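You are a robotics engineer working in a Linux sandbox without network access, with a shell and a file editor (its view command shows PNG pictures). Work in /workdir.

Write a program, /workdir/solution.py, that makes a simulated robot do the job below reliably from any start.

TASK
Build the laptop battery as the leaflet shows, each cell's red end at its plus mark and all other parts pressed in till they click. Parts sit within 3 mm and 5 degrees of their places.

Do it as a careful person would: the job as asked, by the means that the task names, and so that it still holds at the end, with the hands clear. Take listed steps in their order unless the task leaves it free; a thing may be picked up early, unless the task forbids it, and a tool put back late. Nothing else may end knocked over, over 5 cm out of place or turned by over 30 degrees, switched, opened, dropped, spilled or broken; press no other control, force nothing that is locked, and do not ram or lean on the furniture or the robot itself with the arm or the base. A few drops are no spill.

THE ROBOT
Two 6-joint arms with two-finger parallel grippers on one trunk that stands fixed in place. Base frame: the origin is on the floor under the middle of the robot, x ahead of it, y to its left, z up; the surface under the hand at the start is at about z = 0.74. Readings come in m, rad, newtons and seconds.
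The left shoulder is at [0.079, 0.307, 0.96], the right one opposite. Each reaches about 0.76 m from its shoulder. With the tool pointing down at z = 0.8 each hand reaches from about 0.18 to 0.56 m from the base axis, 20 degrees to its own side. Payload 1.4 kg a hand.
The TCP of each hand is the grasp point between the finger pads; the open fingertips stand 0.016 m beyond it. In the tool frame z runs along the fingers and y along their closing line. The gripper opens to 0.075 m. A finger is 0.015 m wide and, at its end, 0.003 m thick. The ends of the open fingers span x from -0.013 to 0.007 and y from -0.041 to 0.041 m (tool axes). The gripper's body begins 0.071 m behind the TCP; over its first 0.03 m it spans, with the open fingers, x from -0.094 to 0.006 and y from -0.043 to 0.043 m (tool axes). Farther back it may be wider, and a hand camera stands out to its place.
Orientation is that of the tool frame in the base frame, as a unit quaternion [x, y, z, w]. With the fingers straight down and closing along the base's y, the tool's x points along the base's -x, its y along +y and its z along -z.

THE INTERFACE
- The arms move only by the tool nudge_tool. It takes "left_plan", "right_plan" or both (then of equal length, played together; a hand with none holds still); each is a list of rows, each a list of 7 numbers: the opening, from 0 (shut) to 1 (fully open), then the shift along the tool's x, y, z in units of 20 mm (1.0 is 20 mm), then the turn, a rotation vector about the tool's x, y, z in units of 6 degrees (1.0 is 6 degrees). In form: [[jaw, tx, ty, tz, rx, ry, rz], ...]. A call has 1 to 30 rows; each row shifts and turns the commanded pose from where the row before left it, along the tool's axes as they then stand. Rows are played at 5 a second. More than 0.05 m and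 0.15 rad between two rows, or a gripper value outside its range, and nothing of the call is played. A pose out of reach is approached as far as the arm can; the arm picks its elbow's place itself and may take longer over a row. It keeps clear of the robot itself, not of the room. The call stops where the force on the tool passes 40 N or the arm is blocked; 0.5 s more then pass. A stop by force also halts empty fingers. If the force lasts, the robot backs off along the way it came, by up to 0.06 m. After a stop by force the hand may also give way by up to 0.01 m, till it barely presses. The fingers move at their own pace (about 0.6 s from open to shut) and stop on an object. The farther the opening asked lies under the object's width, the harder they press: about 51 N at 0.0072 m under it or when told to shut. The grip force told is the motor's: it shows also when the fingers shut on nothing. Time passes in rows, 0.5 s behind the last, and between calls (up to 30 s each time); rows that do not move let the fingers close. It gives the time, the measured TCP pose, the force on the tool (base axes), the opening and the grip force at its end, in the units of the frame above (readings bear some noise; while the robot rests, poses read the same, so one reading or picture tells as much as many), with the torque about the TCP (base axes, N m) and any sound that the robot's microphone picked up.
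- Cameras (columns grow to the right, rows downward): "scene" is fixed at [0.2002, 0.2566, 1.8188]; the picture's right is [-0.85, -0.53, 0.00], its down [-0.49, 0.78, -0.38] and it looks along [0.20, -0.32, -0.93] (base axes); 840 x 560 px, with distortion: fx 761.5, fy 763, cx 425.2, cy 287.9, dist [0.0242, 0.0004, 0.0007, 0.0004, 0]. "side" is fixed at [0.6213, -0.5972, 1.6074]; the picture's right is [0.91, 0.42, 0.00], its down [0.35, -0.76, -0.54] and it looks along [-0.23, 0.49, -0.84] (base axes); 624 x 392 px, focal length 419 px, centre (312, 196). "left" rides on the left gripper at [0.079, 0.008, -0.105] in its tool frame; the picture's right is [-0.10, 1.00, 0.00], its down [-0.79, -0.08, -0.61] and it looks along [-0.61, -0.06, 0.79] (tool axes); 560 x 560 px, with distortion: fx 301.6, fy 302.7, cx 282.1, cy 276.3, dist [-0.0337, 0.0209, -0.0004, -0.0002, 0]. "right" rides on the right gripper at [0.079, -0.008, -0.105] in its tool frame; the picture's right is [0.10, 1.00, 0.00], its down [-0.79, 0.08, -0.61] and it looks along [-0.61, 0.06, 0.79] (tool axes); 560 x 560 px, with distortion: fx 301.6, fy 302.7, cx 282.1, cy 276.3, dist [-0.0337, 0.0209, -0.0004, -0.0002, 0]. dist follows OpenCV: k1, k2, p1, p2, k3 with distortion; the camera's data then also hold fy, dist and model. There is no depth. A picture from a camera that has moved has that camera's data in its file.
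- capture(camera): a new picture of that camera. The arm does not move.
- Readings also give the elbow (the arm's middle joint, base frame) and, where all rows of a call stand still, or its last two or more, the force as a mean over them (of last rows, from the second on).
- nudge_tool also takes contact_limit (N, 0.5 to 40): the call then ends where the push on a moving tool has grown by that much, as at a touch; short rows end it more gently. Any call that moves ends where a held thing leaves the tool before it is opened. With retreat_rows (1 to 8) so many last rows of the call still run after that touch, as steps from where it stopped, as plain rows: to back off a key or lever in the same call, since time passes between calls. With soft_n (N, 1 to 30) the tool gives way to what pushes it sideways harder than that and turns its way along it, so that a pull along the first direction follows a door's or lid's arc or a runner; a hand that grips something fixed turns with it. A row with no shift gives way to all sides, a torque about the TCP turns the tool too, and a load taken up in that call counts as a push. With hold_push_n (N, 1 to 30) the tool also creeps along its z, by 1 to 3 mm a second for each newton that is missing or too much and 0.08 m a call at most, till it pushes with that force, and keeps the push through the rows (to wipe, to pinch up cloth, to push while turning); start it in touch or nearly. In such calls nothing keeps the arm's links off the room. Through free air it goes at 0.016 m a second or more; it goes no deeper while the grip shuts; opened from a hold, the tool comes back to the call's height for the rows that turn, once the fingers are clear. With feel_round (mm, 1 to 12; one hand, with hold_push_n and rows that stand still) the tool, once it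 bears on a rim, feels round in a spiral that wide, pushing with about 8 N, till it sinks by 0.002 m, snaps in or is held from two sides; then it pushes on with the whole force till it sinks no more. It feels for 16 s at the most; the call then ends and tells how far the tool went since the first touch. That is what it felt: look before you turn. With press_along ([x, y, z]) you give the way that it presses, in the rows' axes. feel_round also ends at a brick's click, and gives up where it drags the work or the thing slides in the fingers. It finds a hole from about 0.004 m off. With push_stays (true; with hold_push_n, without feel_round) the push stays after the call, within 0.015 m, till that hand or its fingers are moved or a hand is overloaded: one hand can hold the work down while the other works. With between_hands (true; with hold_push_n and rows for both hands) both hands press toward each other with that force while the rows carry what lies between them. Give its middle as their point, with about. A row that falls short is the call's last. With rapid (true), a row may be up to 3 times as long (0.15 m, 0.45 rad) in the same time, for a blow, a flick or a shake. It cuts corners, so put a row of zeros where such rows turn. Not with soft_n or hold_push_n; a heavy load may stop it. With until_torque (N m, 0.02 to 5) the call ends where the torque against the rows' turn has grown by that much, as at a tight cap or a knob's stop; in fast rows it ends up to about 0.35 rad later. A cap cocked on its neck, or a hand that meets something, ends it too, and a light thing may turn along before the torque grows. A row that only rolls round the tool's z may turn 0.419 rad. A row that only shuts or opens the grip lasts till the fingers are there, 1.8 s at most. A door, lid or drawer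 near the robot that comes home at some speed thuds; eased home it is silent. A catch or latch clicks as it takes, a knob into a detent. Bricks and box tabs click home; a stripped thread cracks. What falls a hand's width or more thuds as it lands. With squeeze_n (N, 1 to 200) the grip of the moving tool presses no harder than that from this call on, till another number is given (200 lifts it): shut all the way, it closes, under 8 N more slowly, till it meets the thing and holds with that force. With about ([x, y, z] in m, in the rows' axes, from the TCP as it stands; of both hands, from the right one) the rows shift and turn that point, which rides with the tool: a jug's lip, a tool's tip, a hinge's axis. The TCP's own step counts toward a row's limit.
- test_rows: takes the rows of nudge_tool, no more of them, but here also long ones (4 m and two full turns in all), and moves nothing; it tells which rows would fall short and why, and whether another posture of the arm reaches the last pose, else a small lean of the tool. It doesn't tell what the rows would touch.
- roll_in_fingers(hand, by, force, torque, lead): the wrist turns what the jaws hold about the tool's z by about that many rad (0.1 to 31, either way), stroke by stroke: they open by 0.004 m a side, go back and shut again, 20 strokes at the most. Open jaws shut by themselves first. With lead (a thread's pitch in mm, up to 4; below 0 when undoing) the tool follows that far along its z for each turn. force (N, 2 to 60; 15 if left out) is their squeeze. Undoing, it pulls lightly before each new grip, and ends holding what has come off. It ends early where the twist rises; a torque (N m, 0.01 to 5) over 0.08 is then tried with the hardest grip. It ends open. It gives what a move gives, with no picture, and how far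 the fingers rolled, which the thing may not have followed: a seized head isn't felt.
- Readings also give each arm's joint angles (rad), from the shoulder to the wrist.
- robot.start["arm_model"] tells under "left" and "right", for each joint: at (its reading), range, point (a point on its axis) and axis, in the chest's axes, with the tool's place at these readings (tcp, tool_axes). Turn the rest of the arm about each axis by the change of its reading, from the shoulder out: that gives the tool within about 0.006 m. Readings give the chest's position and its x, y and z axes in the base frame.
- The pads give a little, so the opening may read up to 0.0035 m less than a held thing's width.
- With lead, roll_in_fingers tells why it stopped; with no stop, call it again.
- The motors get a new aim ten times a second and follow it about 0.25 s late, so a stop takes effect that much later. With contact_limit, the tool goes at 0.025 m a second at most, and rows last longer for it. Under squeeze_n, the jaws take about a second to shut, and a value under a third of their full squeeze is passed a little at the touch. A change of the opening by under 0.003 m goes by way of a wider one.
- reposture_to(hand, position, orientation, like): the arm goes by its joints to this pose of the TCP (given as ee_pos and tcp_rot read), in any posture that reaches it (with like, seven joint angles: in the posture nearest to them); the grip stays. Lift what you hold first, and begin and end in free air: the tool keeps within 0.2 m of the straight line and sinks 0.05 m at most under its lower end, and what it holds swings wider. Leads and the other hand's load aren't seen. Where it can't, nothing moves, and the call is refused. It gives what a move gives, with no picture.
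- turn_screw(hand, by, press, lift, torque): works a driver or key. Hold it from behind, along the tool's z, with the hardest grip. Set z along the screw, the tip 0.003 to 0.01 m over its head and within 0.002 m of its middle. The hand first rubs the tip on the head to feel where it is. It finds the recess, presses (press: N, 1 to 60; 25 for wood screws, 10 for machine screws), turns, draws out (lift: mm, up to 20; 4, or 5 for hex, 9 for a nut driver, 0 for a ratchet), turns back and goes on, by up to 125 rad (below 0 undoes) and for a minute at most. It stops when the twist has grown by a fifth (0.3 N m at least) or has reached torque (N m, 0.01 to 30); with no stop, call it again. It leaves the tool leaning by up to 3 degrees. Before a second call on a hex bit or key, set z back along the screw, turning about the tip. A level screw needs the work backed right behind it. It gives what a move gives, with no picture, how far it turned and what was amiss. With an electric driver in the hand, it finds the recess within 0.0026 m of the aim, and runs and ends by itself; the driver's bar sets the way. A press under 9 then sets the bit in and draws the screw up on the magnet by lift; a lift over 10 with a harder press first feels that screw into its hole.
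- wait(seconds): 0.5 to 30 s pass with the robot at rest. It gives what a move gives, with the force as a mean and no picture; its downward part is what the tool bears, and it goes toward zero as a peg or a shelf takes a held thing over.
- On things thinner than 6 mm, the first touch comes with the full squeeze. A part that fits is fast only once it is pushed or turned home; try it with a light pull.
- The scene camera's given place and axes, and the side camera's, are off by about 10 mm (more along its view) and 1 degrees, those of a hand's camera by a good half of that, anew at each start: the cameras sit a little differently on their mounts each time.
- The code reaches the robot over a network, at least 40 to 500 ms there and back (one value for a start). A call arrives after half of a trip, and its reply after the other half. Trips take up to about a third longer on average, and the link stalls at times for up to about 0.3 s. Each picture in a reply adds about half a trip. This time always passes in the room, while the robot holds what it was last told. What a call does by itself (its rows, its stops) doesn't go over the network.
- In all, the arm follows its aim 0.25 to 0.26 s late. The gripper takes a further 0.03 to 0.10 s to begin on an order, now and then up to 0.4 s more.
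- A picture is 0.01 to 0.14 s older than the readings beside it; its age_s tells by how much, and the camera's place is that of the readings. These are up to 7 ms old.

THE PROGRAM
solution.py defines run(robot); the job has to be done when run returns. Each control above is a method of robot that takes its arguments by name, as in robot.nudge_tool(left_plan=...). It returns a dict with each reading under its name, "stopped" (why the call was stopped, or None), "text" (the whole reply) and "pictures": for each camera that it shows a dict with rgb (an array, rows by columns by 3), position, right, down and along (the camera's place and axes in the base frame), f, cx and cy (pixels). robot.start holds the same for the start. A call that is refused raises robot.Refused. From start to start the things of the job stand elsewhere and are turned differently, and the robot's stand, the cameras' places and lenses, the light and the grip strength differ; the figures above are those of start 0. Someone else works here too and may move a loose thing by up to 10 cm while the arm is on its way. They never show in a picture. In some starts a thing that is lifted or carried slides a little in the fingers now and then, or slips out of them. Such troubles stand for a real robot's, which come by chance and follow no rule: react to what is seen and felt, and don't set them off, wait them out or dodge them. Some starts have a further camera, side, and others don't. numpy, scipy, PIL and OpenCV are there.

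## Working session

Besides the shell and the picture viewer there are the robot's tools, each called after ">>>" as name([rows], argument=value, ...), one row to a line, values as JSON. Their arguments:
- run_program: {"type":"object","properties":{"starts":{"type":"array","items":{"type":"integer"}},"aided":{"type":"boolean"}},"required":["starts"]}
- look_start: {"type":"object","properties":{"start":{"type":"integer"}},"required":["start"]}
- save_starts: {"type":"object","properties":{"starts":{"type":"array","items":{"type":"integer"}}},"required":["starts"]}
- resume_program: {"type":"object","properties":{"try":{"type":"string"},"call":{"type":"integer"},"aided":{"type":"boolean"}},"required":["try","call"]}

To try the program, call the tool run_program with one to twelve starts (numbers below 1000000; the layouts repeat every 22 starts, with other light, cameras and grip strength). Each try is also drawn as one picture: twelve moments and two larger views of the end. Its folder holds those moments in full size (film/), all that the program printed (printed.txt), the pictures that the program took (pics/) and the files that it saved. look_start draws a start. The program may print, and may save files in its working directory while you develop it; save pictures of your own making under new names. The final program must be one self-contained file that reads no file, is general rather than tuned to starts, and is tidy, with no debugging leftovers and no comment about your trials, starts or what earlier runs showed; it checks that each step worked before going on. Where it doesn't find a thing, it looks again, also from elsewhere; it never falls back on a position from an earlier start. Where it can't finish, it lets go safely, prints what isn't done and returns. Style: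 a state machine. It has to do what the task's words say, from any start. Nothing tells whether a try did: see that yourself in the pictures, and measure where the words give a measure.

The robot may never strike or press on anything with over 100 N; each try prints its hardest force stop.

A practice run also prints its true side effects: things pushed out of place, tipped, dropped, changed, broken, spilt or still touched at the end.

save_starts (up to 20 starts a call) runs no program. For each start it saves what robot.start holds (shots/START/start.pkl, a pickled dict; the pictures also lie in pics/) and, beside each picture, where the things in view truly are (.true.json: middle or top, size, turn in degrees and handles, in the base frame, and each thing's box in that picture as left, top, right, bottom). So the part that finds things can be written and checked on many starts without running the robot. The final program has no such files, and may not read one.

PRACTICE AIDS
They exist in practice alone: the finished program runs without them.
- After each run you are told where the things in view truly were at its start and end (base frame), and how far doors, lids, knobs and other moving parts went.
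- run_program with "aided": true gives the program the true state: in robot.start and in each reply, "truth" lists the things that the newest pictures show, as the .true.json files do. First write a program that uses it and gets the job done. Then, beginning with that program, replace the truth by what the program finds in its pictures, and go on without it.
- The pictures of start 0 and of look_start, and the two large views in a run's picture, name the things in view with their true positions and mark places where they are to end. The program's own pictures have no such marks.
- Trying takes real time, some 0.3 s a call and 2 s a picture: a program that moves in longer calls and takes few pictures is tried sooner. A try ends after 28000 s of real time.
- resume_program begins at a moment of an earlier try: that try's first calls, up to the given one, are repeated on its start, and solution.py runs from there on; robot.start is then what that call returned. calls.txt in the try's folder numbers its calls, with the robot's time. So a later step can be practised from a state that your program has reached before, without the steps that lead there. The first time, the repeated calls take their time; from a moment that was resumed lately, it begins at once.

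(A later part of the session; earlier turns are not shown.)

View /workdir/v/a.png

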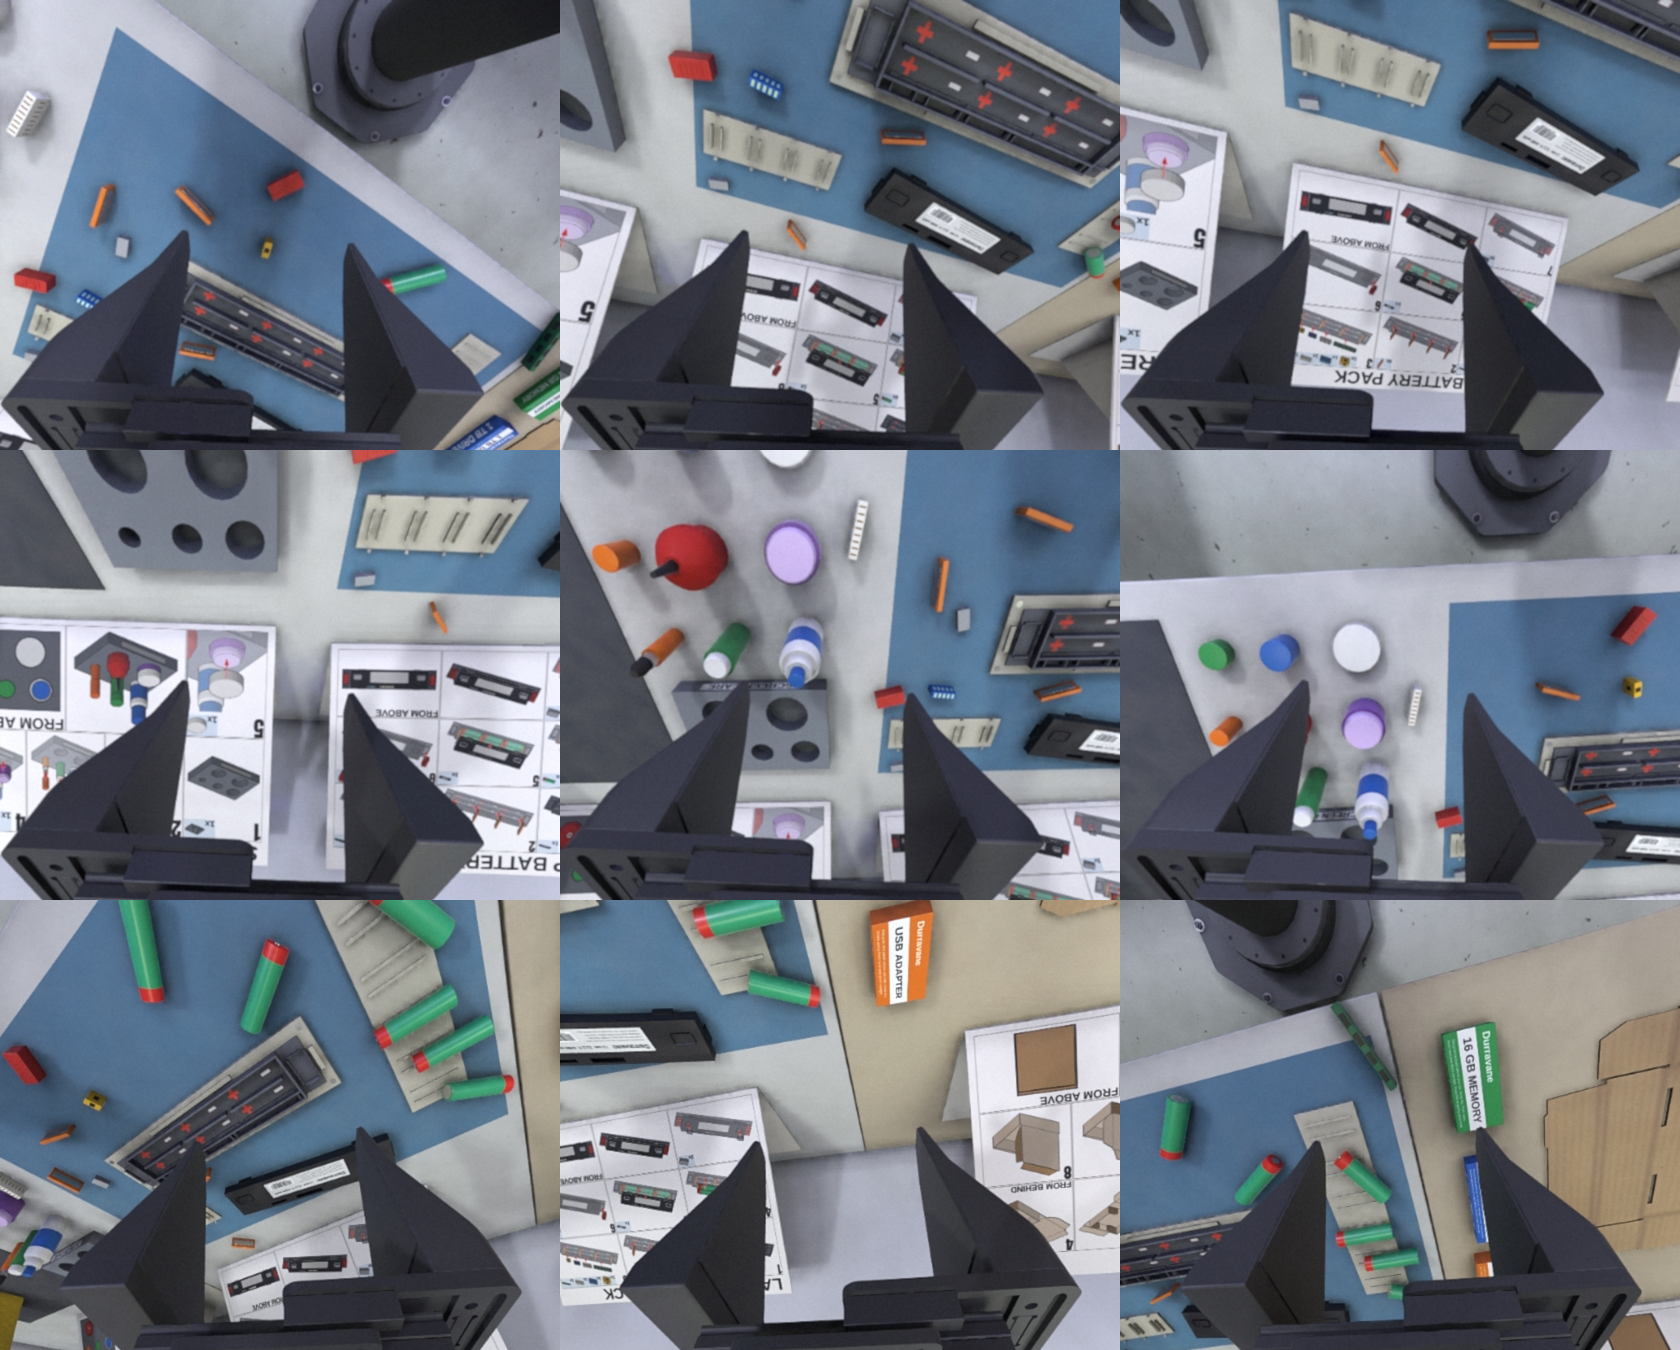

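```bash
cd /workdir; ls; wc -l src/*.py; cat src/a_base.py src/b_cam.py src/c_track.py
```

```text
__pycache__
build.py
cal0.pkl
cams0.pkl
dev.py
exp1.py
exp2.py
geo.py
parts0.pkl
parts1.pkl
peek.py
pics
plot.py
poses0.pkl
prog.py
runs
sh.py
shots
solution.py
src
start0
t1.py
t2.py
t3.py
t4.py
t5.py
t6.py
traypar.pkl
trays.pkl
v
  190 src/a_base.py
   54 src/b_cam.py
  203 src/c_track.py
   82 src/d_grip.py
   68 src/e_parts.py
   68 src/f_see.py
  150 src/g_cal.py
  195 src/h_arm.py
  130 src/m_job.py
 1140 total
import math
import time

import cv2
import numpy as np
from scipy.optimize import least_squares
from scipy.spatial.transform import Rotation

MM = 0.001
DEGREE = math.pi / 180
UP = np.array([0.0, 0.0, 1.0])


# ---------------------------------------------------------------- geometry

def unit(v):
    v = np.asarray(v, float)
    return v / np.linalg.norm(v, axis=-1, keepdims=True)


def rot(vec):
    return cv2.Rodrigues(np.asarray(vec, float).reshape(3, 1))[0]


def rotvec(R):
    return Rotation.from_matrix(R).as_rotvec()


def rot_z(a):
    return rot([0.0, 0.0, a])


def pose(R=None, p=(0.0, 0.0, 0.0)):
    """A pose, or a stack of poses, from rotations and places."""
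    R = np.eye(3) if R is None else R
    T = np.zeros(np.broadcast_shapes(R.shape[:-2], np.shape(p)[:-1]) + (4, 4))
    T[..., :3, :3], T[..., :3, 3], T[..., 3, 3] = R, p, 1
    return T


def pointing(yaw, pitch=0.0, lean=0.0):
    """The tool's orientation, from degrees: pitch swings its tip along the way of yaw, lean along its closing line."""
    angles = np.stack(np.broadcast_arrays(yaw, np.negative(pitch), lean), -1)
    return Rotation.from_euler("ZYX", angles, degrees=True).as_matrix() * [-1, 1, -1]


def choices(*values):
    """All combinations of some values, as one array for each."""
    return [grid.ravel() for grid in np.meshgrid(*values, indexing="ij")]


def inv(T):
    return pose(T[:3, :3].T, -T[:3, :3].T @ T[:3, 3])


def apply(T, P):
    return np.asarray(P, float) @ T[:3, :3].T + T[:3, 3]


def shifted(T, d):
    return pose(T[..., :3, :3], T[..., :3, 3] + np.asarray(d, float))


def twist(x):
    return pose(rot(x[3:]), x[:3])


def untwist(T):
    return np.r_[T[:3, 3], rotvec(T[:3, :3])]


def doubt(*sizes):
    """The covariance of a pose from three deviations in mm and three in degrees."""
    return np.diag((np.array(sizes, float) * ([MM] * 3 + [DEGREE] * 3)) ** 2)


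def carry(T):
    """The matrix that takes a small motion (shift, turn) from the frame T into the frame that T is given in."""
    R, out = T[:3, :3], np.zeros((6, 6))
    out[:3, :3] = out[3:, 3:] = R
    out[:3, 3:] = np.cross(T[:3, 3], R.T).T
    return out


def yaw_of(T):
    return math.atan2(T[1, 0], T[0, 0])


def wrap(a, period=2 * math.pi):
    return (a + period / 2) % period - period / 2


def gap(A, B):
    """Distance and angle between two poses."""
    return np.linalg.norm(A[:3, 3] - B[:3, 3]), np.linalg.norm(rotvec(A[:3, :3].T @ B[:3, :3]))


def blend(A, B, s):
    turn = rotvec(A[:3, :3].T @ B[:3, :3])
    return pose(A[:3, :3] @ rot(s * turn), A[:3, 3] + s * (B[:3, 3] - A[:3, 3]))


class Kinematics:
    """Forward and inverse kinematics of one arm, from robot.start["arm_model"]."""

    JOINTS = [0, 1, 3, 4, 5, 6]

    def __init__(self, model, chest):
        pick = self.JOINTS
        self.at = np.array(model["at"])[pick]
        self.low, self.high = np.array(model["range"])[pick].T
        self.points = apply(chest, np.array(model["point"])[pick])
        self.axes = unit(np.array(model["axis"])[pick] @ chest[:3, :3].T)
        u, _, vt = np.linalg.svd(np.array(model["tool_axes"]).T)
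        self.tool = chest @ pose(u @ vt, model["tcp"])
        P, A = self.points, self.axes
        along = np.linalg.lstsq(np.c_[A[4], -A[5]], P[5] - P[4], rcond=None)[0]
        wrist = P[5] + along[1] * A[5]
        self.wrist_in_tool = apply(inv(self.tool), wrist)
        self.base = P[0]
        out = unit(np.cross(A[1], UP))
        self.azimuth = math.atan2(out[1], out[0])
        flat = [complex((p - P[0]) @ out, p[2]) for p in (P[1], P[2], P[3], wrist)]
        self.shoulder = flat[0]
        self.links = np.diff(flat)
        self.low[2] = self.at[2] - np.angle(self.links[0] / self.links[1]) + 0.12
        self.lean = math.asin(self.tool[:3, 2] @ A[1])
        self.heading = complex(self.tool[:3, 2] @ out, self.tool[2, 2])
        self.heading /= abs(self.heading)
        self.lean_sign = np.sign(np.cross(A[4], self.tool[:3, 2]) @ A[1])
        self.roll_sign = np.sign(A[5] @ self.tool[:3, 2])
        self.roll = math.atan2(A[1] @ self.tool[:3, 0], A[1] @ self.tool[:3, 1])

    def frames(self, q):
        """The motion of each link away from the model's posture."""
        T, out = np.eye(4), []
        for p, a, d in zip(self.points, self.axes, q - self.at):
            R = rot(a * d)
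            T = T @ pose(R, p - R @ p)
            out.append(T)
        return out

    def forward(self, q):
        return self.frames(q)[-1] @ self.tool

    def jacobian(self, q):
        frames = self.frames(q)
        tip = (frames[-1] @ self.tool)[:3, 3]
        axes = np.array([F[:3, :3] @ a for F, a in zip(frames, self.axes)])
        points = np.array([apply(F, p) for F, p in zip(frames, self.points)])
        return np.c_[np.cross(axes, tip - points), axes].T

    def room(self, q):
        """How far (rad) joint angles are from the nearest limit."""
        return np.minimum(q - self.low, self.high - q).min(-1)

    def solve(self, T):
        """Joint angles for a stack of poses; the elbow is straight for those that are too far."""
        R = T[..., :3, :3]
        w = R @ self.wrist_in_tool + T[..., :3, 3]
        d = w - self.base
        azimuth = np.arctan2(d[..., 1], d[..., 0])
        out = np.stack([np.cos(azimuth), np.sin(azimuth), 0 * azimuth], -1)
        side = np.stack([-np.sin(azimuth), np.cos(azimuth), 0 * azimuth], -1)
        z = R[..., 2]
        heading = (z * out).sum(-1) + 1j * z[..., 2]
        turn = heading / np.maximum(abs(heading), 1e-9) / self.heading
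        reach = np.hypot(d[..., 0], d[..., 1]) + 1j * w[..., 2] - turn * self.links[2] - self.shoulder
        a, b = abs(self.links[:2])
        cosine = (abs(reach) ** 2 - a * a - b * b) / (2 * a * b)
        bend = np.arccos(np.clip(cosine, -1, 1))
        upper = np.angle(reach) + np.arctan2(b * np.sin(bend), a + b * np.cos(bend))
        first = wrap(np.angle(self.links[0]) - upper)
        second = wrap(np.angle(self.links[1]) - upper + bend)
        lean = np.arcsin(np.clip((z * side).sum(-1), -1, 1))
        roll = np.arctan2((side * R[..., 0]).sum(-1), (side * R[..., 1]).sum(-1))
        q = self.at + np.stack([self.axes[0, 2] * (azimuth - self.azimuth), first, second - first,
                                wrap(-np.angle(turn) - second), self.lean_sign * (lean - self.lean),
                                self.roll_sign * (roll - self.roll)], -1)
        q[..., 5] = wrap(q[..., 5])
        return q

    def inverse(self, T):
        """Joint angles for one pose, polished on the full model."""
        q = self.solve(T)
        if self.room(q) > 0:
            now = self.forward(q)
            miss = np.r_[T[:3, 3] - now[:3, 3], rotvec(T[:3, :3] @ now[:3, :3].T)]
            q = q + np.linalg.solve(self.jacobian(q), miss)
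        return q


# ---------------------------------------------------------------- cameras

class View:
    """One picture with its lens and the camera's pose T (columns: right, down, along)."""

    def __init__(self, picture, balance=1.0):
        self.rgb = (picture["rgb"] * balance).astype(np.float32)
        self.height, self.width = self.rgb.shape[:2]
        self.tone = np.sqrt(self.rgb + 4)
        self.hidden = np.zeros((self.height, self.width), bool)
        u, _, vt = np.linalg.svd(np.array([picture[k] for k in ("right", "down", "along")], float).T)
        self.told = pose(u @ vt, picture["position"])
        self.T = self.told.copy()
        self.focal = np.array([picture["f"], picture.get("fy", picture["f"])], float)
        self.centre = np.array([picture["cx"], picture["cy"]], float)
        self.dist = np.array(picture.get("dist", np.zeros(5)), float)

    def _distort(self, xy):
        k1, k2, p1, p2, k3 = self.dist
        x, y = xy[..., 0], xy[..., 1]
        r2 = np.minimum(x * x + y * y, 4.0)
        s = 1 + r2 * (k1 + r2 * (k2 + r2 * k3))
        return np.stack([x * s + 2 * p1 * x * y + p2 * (r2 + 2 * x * x),
                         y * s + 2 * p2 * x * y + p1 * (r2 + 2 * y * y)], -1)

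    def pixels(self, C):
        """Pixels of points given in the camera's own frame."""
        return self._distort(C[..., :2] / np.maximum(C[..., 2:], 1e-3)) * self.focal + self.centre

    def project(self, P):
        return self.pixels(apply(inv(self.T), P))

    def sights(self, uv):
        """Lines of sight (z = 1) of pixels, in the camera's own frame."""
        goal = (np.asarray(uv, float) - self.centre) / self.focal
        xy = goal.copy()
        for _ in range(6):
            xy += goal - self._distort(xy)
        return np.concatenate([xy, np.ones(xy.shape[:-1] + (1,))], -1)

    def on_plane(self, uv, z):
        rays = self.sights(uv) @ self.T[:3, :3].T
        return self.T[:3, 3] + rays * ((z - self.T[2, 3]) / np.minimum(rays[..., 2], -1e-3))[..., None]

    def inside(self, uv, margin=0):
        return ((uv >= margin) & (uv <= (self.width - 1 - margin, self.height - 1 - margin))).all(-1)

    def clear(self, uv):
        """Which pixels lie in the picture and show no part of the gripper."""
        ok = self.inside(uv, 5)
        ok[ok] = ~self.hidden[np.round(uv[ok, 1]).astype(int), np.round(uv[ok, 0]).astype(int)]
        return ok


# ---------------------------------------------------------------- model fitting

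COLOURS = {
    "tray": (70, 68, 70), "rim": (92, 90, 100), "jig": (185, 180, 168), "plus": (215, 85, 70), "minus": (205, 200, 200),
    "orange": (190, 112, 62), "steel": (110, 130, 135), "board": (62, 112, 82), "chip": (62, 60, 56),
    "white": (205, 200, 197), "gold": (140, 112, 75), "blue": (65, 100, 160), "lamp": (185, 210, 175),
    "yellow": (200, 160, 55), "green": (62, 150, 105), "red": (175, 65, 62), "lid": (54, 53, 54), "hole": (18, 22, 30),
    "label": (200, 197, 195), "grey": (135, 132, 138), "mat": (80, 110, 138),
}
SIDE_SHADE = np.array([0.46, 0.50, 0.62])


class Shape:
    """Boxes (colour, x0, x1, y0, y1, z0, z1), in mm; if round, the rods along x that fill them."""

    def __init__(self, solids, round_=False, spacing=1.5):
        box = np.array([s[1:] for s in solids], float).reshape(-1, 3, 2) * MM
        self.low, self.high = box.min(2), box.max(2)
        self.colours = np.array([COLOURS[s[0]] for s in solids], float)
        self.round = round_
        self.least, self.most = self.low.min(0), self.high.max(0)
        self.size = self.most - self.least
        self.corners = np.array([[x, y, z] for x in (0, 1) for y in (0, 1) for z in (0, 1)]) * self.size + self.least
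        rows = []
        for i, size in enumerate(self.high - self.low):
            for axis in np.nonzero(size > 1.2 * MM)[0]:
                b, c = (axis + 1) % 3, (axis + 2) % 3
                n = max(1, round(size[axis] / MM / spacing))
                for u in (0, 1)[int(size[b] < 0.3 * MM):]:
                    for w in (0, 1)[int(size[c] < 0.3 * MM):]:
                        rows += [(i, axis, *np.roll([(k + 0.5) / n, u, w], axis)) for k in range(n)]
        rows = np.array(rows)
        self.solid, self.axis, self.share = rows[:, 0].astype(int), rows[:, 1].astype(int), rows[:, 2:]
        self.points = self.low[self.solid] + self.share * (self.high - self.low)[self.solid]

    def edges(self, eye):
        """Points on the edges and outlines as seen from eye, and the edges' directions."""
        if not self.round:
            return self.points, np.eye(3)[self.axis]
        points, ways = [], []
        a = np.linspace(0, 2 * math.pi, 40, endpoint=False)
        for low, high in zip(self.low, self.high):
            r = high[1]
            for x in (low[0], high[0]):
                points.append(np.c_[x + 0 * a, r * np.cos(a), r * np.sin(a)])
                ways.append(np.c_[0 * a, -np.sin(a), np.cos(a)])
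            xs = np.arange(low[0] + MM, high[0] - 0.5 * MM, 2 * MM)
            for side in (-1, 1):
                b = math.atan2(eye[2], eye[1]) + side * math.acos(min(1.0, r / math.hypot(eye[1], eye[2])))
                points.append(np.c_[xs, 0 * xs + r * math.cos(b), 0 * xs + r * math.sin(b)])
                ways.append(np.tile([1.0, 0.0, 0.0], (len(xs), 1)))
        return np.vstack(points), np.vstack(ways)

    def cast(self, eye, rays):
        """Distance (in ray lengths), solid and axis of the face that each ray meets first."""
        rays = np.where(abs(rays) < 1e-9, 1e-9, rays).astype(np.float32)
        low, high = (self.low - eye).astype(np.float32), (self.high - eye).astype(np.float32)
        enter, leave = [], []
        for k in range(1 if self.round else 3):
            a, b = low[:, k] / rays[:, k:k + 1], high[:, k] / rays[:, k:k + 1]
            enter.append(np.minimum(a, b))
            leave.append(np.maximum(a, b))
        if self.round:
            a = (rays[:, 1:].astype(float) ** 2).sum(1)[:, None]
            b = (rays[:, 1:] @ eye[1:])[:, None]
            square = b * b - a * (eye[1:] @ eye[1:] - self.high[:, 1] ** 2)
            root = np.sqrt(np.maximum(square, 0))
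            enter.append((-b - root) / a)
            leave.append(np.where(square > 0, (root - b) / a, -1))
        near, far = enter[0], leave[0]
        for a, b in zip(enter[1:], leave[1:]):
            near, far = np.maximum(near, a), np.minimum(far, b)
        near = np.where((far >= near) & (near > 0), near, np.inf)
        rows, solid = np.arange(len(rays)), near.argmin(1)
        return near[rows, solid], solid, np.argmax([e[rows, solid] for e in enter], 0)


def cast(view, bodies, sights):
    """For lines of sight of a view: depth, number of the face met (-1: none) and its likely colour."""
    depth, face, colour = np.full(len(sights), np.inf), np.full(len(sights), -1), np.zeros((len(sights), 3))
    for number, (shape, T) in enumerate(bodies):
        D = inv(T) @ view.T
        eye, rays = D[:3, 3], sights @ D[:3, :3].T
        safe = np.where(abs(rays) < 1e-9, 1e-9, rays)
        a, b = (shape.least - eye) / safe, (shape.most - eye) / safe
        k = np.nonzero(np.minimum(a, b).max(1) <= np.maximum(a, b).min(1))[0]
        if not len(k):
            continue
        t, solid, axis = shape.cast(eye, rays[k])
        first = t < depth[k]
        k, t, solid, axis = k[first], t[first], solid[first], axis[first]
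        facing = rays[k, axis] < 0
        level = np.maximum(T[2, axis] * np.where(facing, 1, -1), 0)
        if shape.round:
            level = np.where(axis == 1, 0.6, level)
            facing |= axis == 1
        depth[k], face[k] = t, number * 1000 + solid * 6 + axis * 2 + facing
        colour[k] = shape.colours[solid] * (SIDE_SHADE + level[:, None] * (1 - SIDE_SHADE))
    return depth, face, colour


PROFILE = np.arange(-2.75, 2.8, 0.5)


def edge_matches(view, moving, others, reach, learn, most=700):
    """Match the colour profiles across the visible model edges with the picture.

    Gives the edge points, their normals in the picture, and each one's candidate shifts and their merits."""
    bodies = moving + others
    points, ways = [], []
    for shape, T in moving:
        P, W = shape.edges(apply(inv(T), view.T[:3, 3]))
        points.append(apply(T, P))
        ways.append(W @ T[:3, :3].T)
    points, ways = np.vstack(points), np.vstack(ways)
    C = apply(inv(view.T), points)
    uv = view.pixels(C)
    k = np.nonzero((C[:, 2] > 0.03) & view.clear(uv))[0]
    k = k[np.random.default_rng(0).permutation(len(k))[:5 * most]]
    k = k[cast(view, bodies, C[k] / C[k, 2:])[0] > C[k, 2] - 0.4 * MM]
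    along = view.project(points[k] + 1e-4 * ways[k]) - uv[k]
    along /= np.maximum(np.linalg.norm(along, axis=1, keepdims=True), 1e-9)
    k, along = k[:most], along[:most]
    if len(k) < 6:
        return None
    points, uv, normal = points[k], uv[k], np.c_[-along[:, 1], along[:, 0]]
    spots = uv[:, None] + PROFILE[:, None] * normal[:, None]
    _, face, colour = cast(view, bodies, view.sights(spots.reshape(-1, 2)))
    face, colour = face.reshape(len(k), -1), np.sqrt(colour.reshape(len(k), -1, 3) + 4)

    steps = int(2 * reach) + 1
    offsets = np.arange(-steps - 5.5, steps + 6) * 0.5
    seen = 0
    for side in (-1, 0, 1):
        at = (uv[:, None] + side * along[:, None] + offsets[:, None] * normal[:, None]).astype(np.float32)
        seen = seen + cv2.remap(view.tone, at[..., 0], at[..., 1], cv2.INTER_LINEAR,
                                borderMode=cv2.BORDER_REPLICATE) / 3
    here = seen[:, steps:steps + len(PROFILE)]
    if learn:
        padded = np.pad(face, ((0, 0), (2, 2)), mode="edge")
        core = (padded[:, :-4] == face) & (padded[:, 4:] == face) & (padded[:, 3:-1] == face)
        for f in np.unique(face[core]):
            if f >= 0 and (core & (face == f)).sum() >= 6:
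                colour[face == f] = np.median(here[core & (face == f)], 0)
    behind = np.where((PROFILE < 0)[None, :, None], seen[:, None, 0], seen[:, None, -1])
    if learn:
        behind = np.where((PROFILE < 0)[None, :, None], here[:, None, 0], here[:, None, -1])
    colour = np.where((face < 0)[..., None], behind, colour)
    model = (colour + 0.5 * (np.r_["1", colour[:, :1], colour[:, :-1]] + np.r_["1", colour[:, 1:], colour[:, -1:]])) / 2
    model -= model.mean(1, keepdims=True)
    energy = (model ** 2).sum((1, 2))
    real = (energy > 1.5) & (abs(colour[:, 5] - colour[:, 6]).sum(1) > 0.4)
    if real.sum() < 6:
        return None
    windows = np.lib.stride_tricks.sliding_window_view(seen[real], len(PROFILE), axis=1)
    windows = windows - windows.mean(3, keepdims=True)
    product = np.einsum("nsck,nkc->ns", windows, model[real])
    energy = energy[real, None]
    match = product / np.sqrt(energy * ((windows ** 2).sum((2, 3)) + 0.6 + 0.04 * energy))
    a, b, c = product[:, :-2], product[:, 1:-1], product[:, 2:]
    shift = 0.5 * (np.arange(1 - steps, steps) + np.clip(0.5 * (a - c) / np.minimum(a - 2 * b + c, -1e-6), -1, 1))
    merit = np.where((b > a) & (b >= c), np.clip((match[:, 1:-1] - 0.45) / 0.45, 0, 1) ** 2, 0)
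    best = np.argsort(-merit, 1)[:, :4]
    return points[real], normal[real], np.take_along_axis(shift, best, 1), np.take_along_axis(merit, best, 1)


def fit_motion(view, moving, others, frame, spread, reaches, gain=1.0):
    """The rigid motion of the moving bodies that lays their edges on the picture's.

    spread is its prior covariance (shift, turn) in the axes of frame. Gives the motion, the share of
    edge points that match, and the information matrix of the picture alone."""
    x, prior = np.zeros(6), np.linalg.inv(spread)
    share, information, back = 0.0, np.zeros((6, 6)), inv(frame)
    for turn, reach in enumerate(reaches):
        M = frame @ twist(x) @ back
        found = edge_matches(view, [(s, M @ T) for s, T in moving], others, reach, turn > 0 and reach < 4)
        if found is None:
            return M, 0.0, np.zeros((6, 6))
        points, normal, shift, merit = found
        local, uv = apply(inv(M @ frame), points), view.project(points)
        J = np.stack([((view.project(apply(frame @ twist(x + 1e-5 * e), local)) - uv) * normal).sum(1) / 1e-5
                      for e in np.eye(6)], 1)
        expected = np.zeros(len(J))
        if reach >= 4:
            grid = np.mgrid[-reach:reach + 0.1, -reach:reach + 0.1].reshape(2, -1)
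            table = np.arange(-1.5 * reach, 1.5 * reach + 0.6, 0.5)
            votes = (merit[..., None] * np.exp(-0.5 * ((shift[..., None] - table) / (0.8 + reach / 8)) ** 2)).max(1)
            index = np.round((normal @ grid - table[0]) * 2).astype(int)
            score = np.take_along_axis(votes, index, 1).sum(0) * (1 - 0.08 * (grid ** 2).sum(0) / reach ** 2)
            expected = normal @ grid[:, score.argmax()]
        for width in np.geomspace(max(reach / 3, 0.9), 0.6, 8):
            weight = merit * np.exp(-0.5 * ((shift - expected[:, None]) / width) ** 2)
            weight /= weight.sum(1, keepdims=True) + 0.15
            total = weight.sum(1)
            scale = gain / max(width, 0.8) ** 2
            information = scale * (J * total[:, None]).T @ J
            step = np.linalg.solve(information + prior, scale * J.T @ (weight * shift).sum(1) - prior @ x)
            expected = J @ step
        x += step
        share = float(((merit > 0.25) & (abs(shift - expected[:, None]) < 1.0)).any(1).mean())
    return frame @ twist(x) @ back, share, information
```

```bash
cd /workdir; cat src/d_grip.py src/e_parts.py src/f_see.py
```

```text
# ---------------------------------------------------------------- the gripper in its own camera

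TIP = 16 * MM
FULL_OPENING = 0.075
FINGER_Z = np.array([-62.0, -50.0, -38.0, -11.2, -8.0, 6.0, 12.0, 16.0]) * MM
FINGER_THICK = np.array([27.0, 25.0, 18.6, 7.44, 6.87, 4.4, 3.34, 2.63]) * MM
FINGER_BACK = np.array([-60.0, -52.0, -43.4, -25.1, -22.9, -13.0, -7.1, -3.9]) * MM
FINGER_FRONT = 7 * MM


def finger_section(z):
    return np.interp(z, FINGER_Z, FINGER_THICK), np.interp(z, FINGER_Z, FINGER_BACK)


def finger_outline(opening):
    """Points on the fingers' outlines (tool frame), the outlines' directions, and the way out of the finger."""
    points, ways, outs = [], [], []
    z = np.linspace(15 * MM, -37 * MM, 40)
    thick, back = finger_section(z)
    for s in (-1, 1):
        lines = [(np.c_[FINGER_FRONT + 0 * z, s * (opening / 2 + thick), z], (0, s, 0)),
                 (np.c_[back, s * opening / 2 + 0 * z, z], (0, -s, 0)),
                 (np.array([[FINGER_FRONT, s * (opening / 2 + t), TIP] for t in np.linspace(0.8, 2, 12) * MM]), (0, 0, 1))]
        for line, out in lines:
            points.append(line)
            ways.append(unit(np.gradient(line, axis=0)))
            outs.append(np.tile(out, (len(line), 1)))
    return np.vstack(points), np.vstack(ways), np.vstack(outs)


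def fit_mount(views, mount, opening):
    """The camera's true pose in the tool frame, from the fingers' outline in pictures with one opening."""
    view, tone = views[0], np.mean([v.tone.mean(2) for v in views], 0)
    points, ways, outs = finger_outline(opening)
    x, prior = np.zeros(6), np.diag(1 / np.array([0.006] * 3 + [0.01] * 3) ** 2)

    def place(x):
        return pose(rot(x[3:]) @ mount[:3, :3], mount[:3, 3] + x[:3])

    def pixels(x, P):
        return view.pixels(apply(inv(place(x)), P))

    for turn, reach in enumerate((50, 8, 4, 2, 2)):
        uv = pixels(x, points)
        along = unit(pixels(x, points + 1e-4 * ways) - uv)
        normal = np.c_[-along[:, 1], along[:, 0]]
        normal *= np.sign(((pixels(x, points + 1e-4 * outs) - uv) * normal).sum(1))[:, None]
        J = np.stack([((pixels(x + 1e-5 * e, points) - uv) * normal).sum(1) / 1e-5 for e in np.eye(6)], 1)
        shifts = np.arange(-reach - 1, reach + 1.01, 0.25)
        at = (uv[:, None] + shifts[:, None] * normal[:, None]).astype(np.float32)
        profile = cv2.remap(tone, at[..., 0], at[..., 1], cv2.INTER_CUBIC)
        dark = np.percentile(cv2.remap(tone, *(uv - 3 * normal).astype(np.float32).T[:, :, None], cv2.INTER_LINEAR), 20)
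        rise = (profile[:, 8:] - profile[:, :-8]) * np.clip((dark + 3.0 - profile[:, :-8]) / 1.5, 0, 1)
        if turn == 0:
            grid = np.mgrid[-18:18.1:1.0, -13:13.1:0.8, -20:20.1:1.25].reshape(3, -1) * MM
            soft = cv2.GaussianBlur(np.clip(rise, 0, 2), (0, 1), 5)
            moved = ((view.pixels(apply(inv(mount), points[::2, None] - grid.T)) - uv[::2, None]) * normal[::2, None]).sum(2)
            index = np.clip(np.round((moved + reach) * 4).astype(int), 0, soft.shape[1] - 1)
            x[:3] = grid[:, np.take_along_axis(soft[::2], index, 1).sum(0).argmax()]
            continue
        shift, good, step = shifts[4:-4][rise.argmax(1)], rise.max(1) > 0.6, np.zeros(6)
        for _ in range(8):
            weight = good / (1 + ((shift - J @ step) / (reach / 5)) ** 2)
            step = np.linalg.solve((J.T * weight) @ J + prior, J.T @ (weight * shift) - prior @ x)
        x += step
    return place(x), float((good & (abs(shift - J @ step) < 0.8)).mean())


def gripper_mask(view, mount, opening):
    """The pixels that the fingers and the gripper's body cover."""
    mask, to_camera = np.zeros((view.height, view.width), np.uint8), inv(mount)
    hulls = [np.array([[x, y, z] for x in (-0.07, 0.008) for y in (-0.07, -0.02, 0.02, 0.07) for z in (-0.06, -0.1)])]
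    for s in (-1, 1):
        rings = [[[x, s * (opening / 2 + y), z] for x in (back, FINGER_FRONT) for y in (0, thick)]
                 for z, thick, back in zip(FINGER_Z, FINGER_THICK, FINGER_BACK)]
        hulls += [np.array(a + b) for a, b in zip(rings, rings[1:])]
    for hull in hulls:
        uv = np.clip(view.pixels(apply(to_camera, hull)), -2000, 2000)
        cv2.fillConvexPoly(mask, cv2.convexHull(np.round(uv).astype(np.int32)), 1)
    return cv2.dilate(mask, np.ones((5, 5), np.uint8)) > 0


# ---------------------------------------------------------------- the kit

def tray_solids():
    """The tray. Origin: between the cell rows on its floor; x to the back, y to the left."""
    solids = [("tray", -22.75, 32.8, -135, 135, -3.65, -0.05),
              ("rim", -22.75, -20.5, -112.1, 112.1, 0, 8.15), ("rim", 30.5, 32.8, -112.1, 112.1, 0, 8.15),
              ("rim", 20.5, 22.6, -109.85, 109.85, 0, 8.15)]
    for y in (-71, 0, 71):
        solids += [("rim", -1.36, 1.36, y - 32.3, y + 32.3, 0, 8.05)]
        for x in (-11, 11):
            solids += [("plus", x - 6.25, x + 6.25, y - 22.4, y - 18.8, -0.05, 0),
                       ("plus", x - 1.8, x + 1.8, y - 26.85, y - 14.35, -0.05, 0),
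                       ("minus", x - 1.8, x + 1.8, y + 15.55, y + 25.65, -0.05, 0)]
    return solids + [("rim", -20.5, 30.5, s * 109.85, s * 112.1, 0, 8.15) for s in (-1, 1)]


def jig_solids():
    """The jig, in the frame of a tray that lies midway between its stops."""
    solids = [("jig", -33.55, 43.55, -145.9, 145.9, -4.0, -3.65),
              ("jig", -29.3, -25.2, -60.8, 60.8, -3.65, 0.6), ("jig", 35.2, 39.3, -60.8, 60.8, -3.65, 0.6)]
    return solids + [("jig", -7.5, 17.5, s * 137.25, s * 141.7, -3.65, 0.6) for s in (-1, 1)]


def block_shape(colour, size, marks=None):
    """A block about its middle, less its rounded edges; marks: colour, count, pitch, length, width on top, height."""
    x, y, z = (np.array(size) - 0.7) / 2
    solids = [(colour, -x, x, -y, y, -z, z)]
    if marks:
        ink, count, pitch, length, width, height = marks
        for at in (np.arange(count) - (count - 1) / 2) * pitch:
            solids += [(ink, at - length / 2, at + length / 2, -y - 0.2, y + 0.2, -height / 2, height / 2)]
            if width:
                solids += [(ink, at - length / 2, at + length / 2, -width / 2, width / 2, z + 0.1, z + 0.2)]
    return Shape(solids, spacing=1.0)


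def lid_shape():
    """The lid about the middle of its height; its windows lie on the side of +y."""
    top, skirt = 7.25, -4.4
    solids = [("lid", -112.2, 112.2, -27.8, 27.8, skirt, top), ("label", -54.8, 54.8, -20.8, 9.3, top, top + 0.05),
              ("hole", -12.5, 24.7, 17.7, 24.2, top, top + 0.05), ("hole", 40.0, 63.4, 18.7, 23.2, top, top + 0.05)]
    for s in (-1, 1):
        solids += [("lid", s * 112.2, s * 114.3, -9.8, 9.8, -top, -0.3)]
        solids += [("lid", s * 69.4, s * 89.3, u * 27.8, u * 29.8, -top, -0.3) for u in (-1, 1)]
    return Shape(solids, spacing=2.0)


class Kind:
    """A sort of part. Its frame: origin in the middle, x along its length, z up when it is fitted."""

    def __init__(self, name, size, colour=None, marks=None, shape=None):
        self.name, self.size = name, np.array(size) * MM
        self.shape = shape or block_shape(colour, size, marks)


TRAY, JIG = Shape(tray_solids(), spacing=2.0), Shape(jig_solids(), spacing=2.0)
TRAY_IN_JIG = Shape(tray_solids() + jig_solids(), spacing=2.0)
PLATE = Kind("contact plate", (40, 5, 18), "orange", ("steel", 1, 0, 33.5, 0, 9))
BOARD = Kind("protection board", (80, 7, 16), "board", ("chip", 4, 17.25, 10.8, 4.8, 5.6))
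CONNECTOR = Kind("connector block", (38, 7, 18), "white", ("gold", 8, 4.4, 1.3, 4.5, 6))
GAUGE = Kind("charge gauge", (26, 7, 17), "blue", ("lamp", 5, 4.6, 2.2, 4.9, 6))
SENSOR = Kind("heat sensor", (16, 7, 17), "yellow", ("chip", 1, 0, 4.8, 4.8, 5.6))
TAB = Kind("locking tab", (30, 14, 16), "red")
PAD = Kind("grey pad", (20, 11.2, 8), "grey")
LID = Kind("lid", (224.4, 55.6, 14.5), shape=lid_shape())
CELL = Kind("cell", (65, 18, 18), shape=Shape([("green", -32.2, 23.6, -9, 9, -9, 9), ("red", 23.6, 32.2, -9.1, 9.1, -9.1, 9.1)], True))


# ---------------------------------------------------------------- finding things

TABLE_Z = 0.74
TRAY_FLOOR = 9.4 * MM
AREA = (0.10, 0.86, -0.52, 0.56)


def area_grid(cell):
    xs, ys = np.arange(AREA[0], AREA[1], cell), np.arange(AREA[2], AREA[3], cell)
    return np.stack(np.meshgrid(xs, ys, indexing="ij"), -1)


def from_above(view, grid, z, image=None):
    """The picture laid on the level z, and where it shows that level."""
    C = apply(inv(view.T), np.concatenate([grid, np.full(grid.shape[:-1] + (1,), z)], -1))
    uv = view.pixels(C).astype(np.float32)
    ok = (C[..., 2] > 0.03) & (abs(C[..., :2]).max(-1) < 1.1 * C[..., 2]) & view.clear(uv)
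    return cv2.remap(view.tone if image is None else image, uv[..., 0], uv[..., 1], cv2.INTER_LINEAR), ok


def find_tray(view, tilt):
    """The tray's likeliest pose in a picture whose camera may be tilted by some degrees; the share of edges that match."""
    cell, z = 2.5 * MM, TABLE_Z + TRAY_FLOOR
    grid = area_grid(cell)
    top, ok = from_above(view, grid, z, cv2.GaussianBlur(view.tone, (0, 0), 0.8))
    top[~ok] = np.sqrt(COLOURS["mat"])
    span = np.arange(-62, 63) * cell
    eye = np.array([0.0, 0.0, 5.0])
    spots = np.stack(np.meshgrid(span, span, [0.0], indexing="ij"), -1).reshape(-1, 3)
    depth, solid, _ = TRAY_IN_JIG.cast(eye, spots - eye)
    drawn = np.sqrt(np.where(np.isfinite(depth)[:, None], TRAY_IN_JIG.colours[solid], COLOURS["mat"])).astype(np.float32)
    drawn = cv2.GaussianBlur(drawn.reshape(125, 125, 3), (0, 0), 0.8)
    inner = (abs(spots - (0.005, 0, 0)) <= (0.046, 0.154, 1)).all(1).reshape(125, 125).astype(np.float32)

    def contrast(image):
        return image - cv2.GaussianBlur(image, (0, 0), 5)

    top, drawn = contrast(top), contrast(drawn) * inner[..., None]
    energy, scored = (top ** 2).sum(2), []
    for degrees in range(0, 180, 4):
        turn = cv2.getRotationMatrix2D((62, 62), degrees, 1)
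        pattern, window = cv2.warpAffine(drawn, turn, (125, 125)), cv2.warpAffine(inner, turn, (125, 125))
        score = cv2.matchTemplate(top, pattern, cv2.TM_CCORR) / np.sqrt(cv2.matchTemplate(energy, window, cv2.TM_CCORR) + 500)
        i, j = np.unravel_index(score.argmax(), score.shape)
        scored.append((score[i, j], degrees, grid[i + 62, j + 62]))
    peaks, fits = [], []
    for _, degrees, at in sorted(scored, key=lambda s: -s[0]):
        if len(peaks) < 3 and all(np.linalg.norm(at - other) > 0.03 for other in peaks):
            peaks.append(at)
            for flip in (0, math.pi):
                R = rot_z(math.radians(degrees) + flip)
                T = pose(R, np.r_[at, z] + (R[:, 0] * -0.01 if flip else 0))
                for reaches in ([8, 6], [6, 3, 2]):
                    T = fit_motion(view, [(TRAY_IN_JIG, T)], [], T, doubt(8, 8, 8, tilt, tilt, 3), reaches)[0] @ T
                fits.append((fit_motion(view, [(TRAY_IN_JIG, T)], [], T, doubt(1, 1, 1, 0.2, 0.2, 0.2), [2])[1], T))
    share, T = max(fits, key=lambda f: f[0])
    return T, share


def colour_balance(view, jig):
    """The factors that bring the mat round the jig to its usual colour."""
    x, y = choices(np.arange(-0.065, 0.08, 0.005), np.arange(-0.17, 0.171, 0.005))
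    ring = np.c_[x, y, 0 * x - TRAY_FLOOR][abs(x - 0.005) > 0.05]
    uv = view.project(apply(jig, ring))
    u, v = np.round(uv[view.clear(uv)]).astype(int).T
    return COLOURS["mat"] / np.median(view.rgb[v, u], 0) if len(u) > 30 else np.full(3, np.nan)
```

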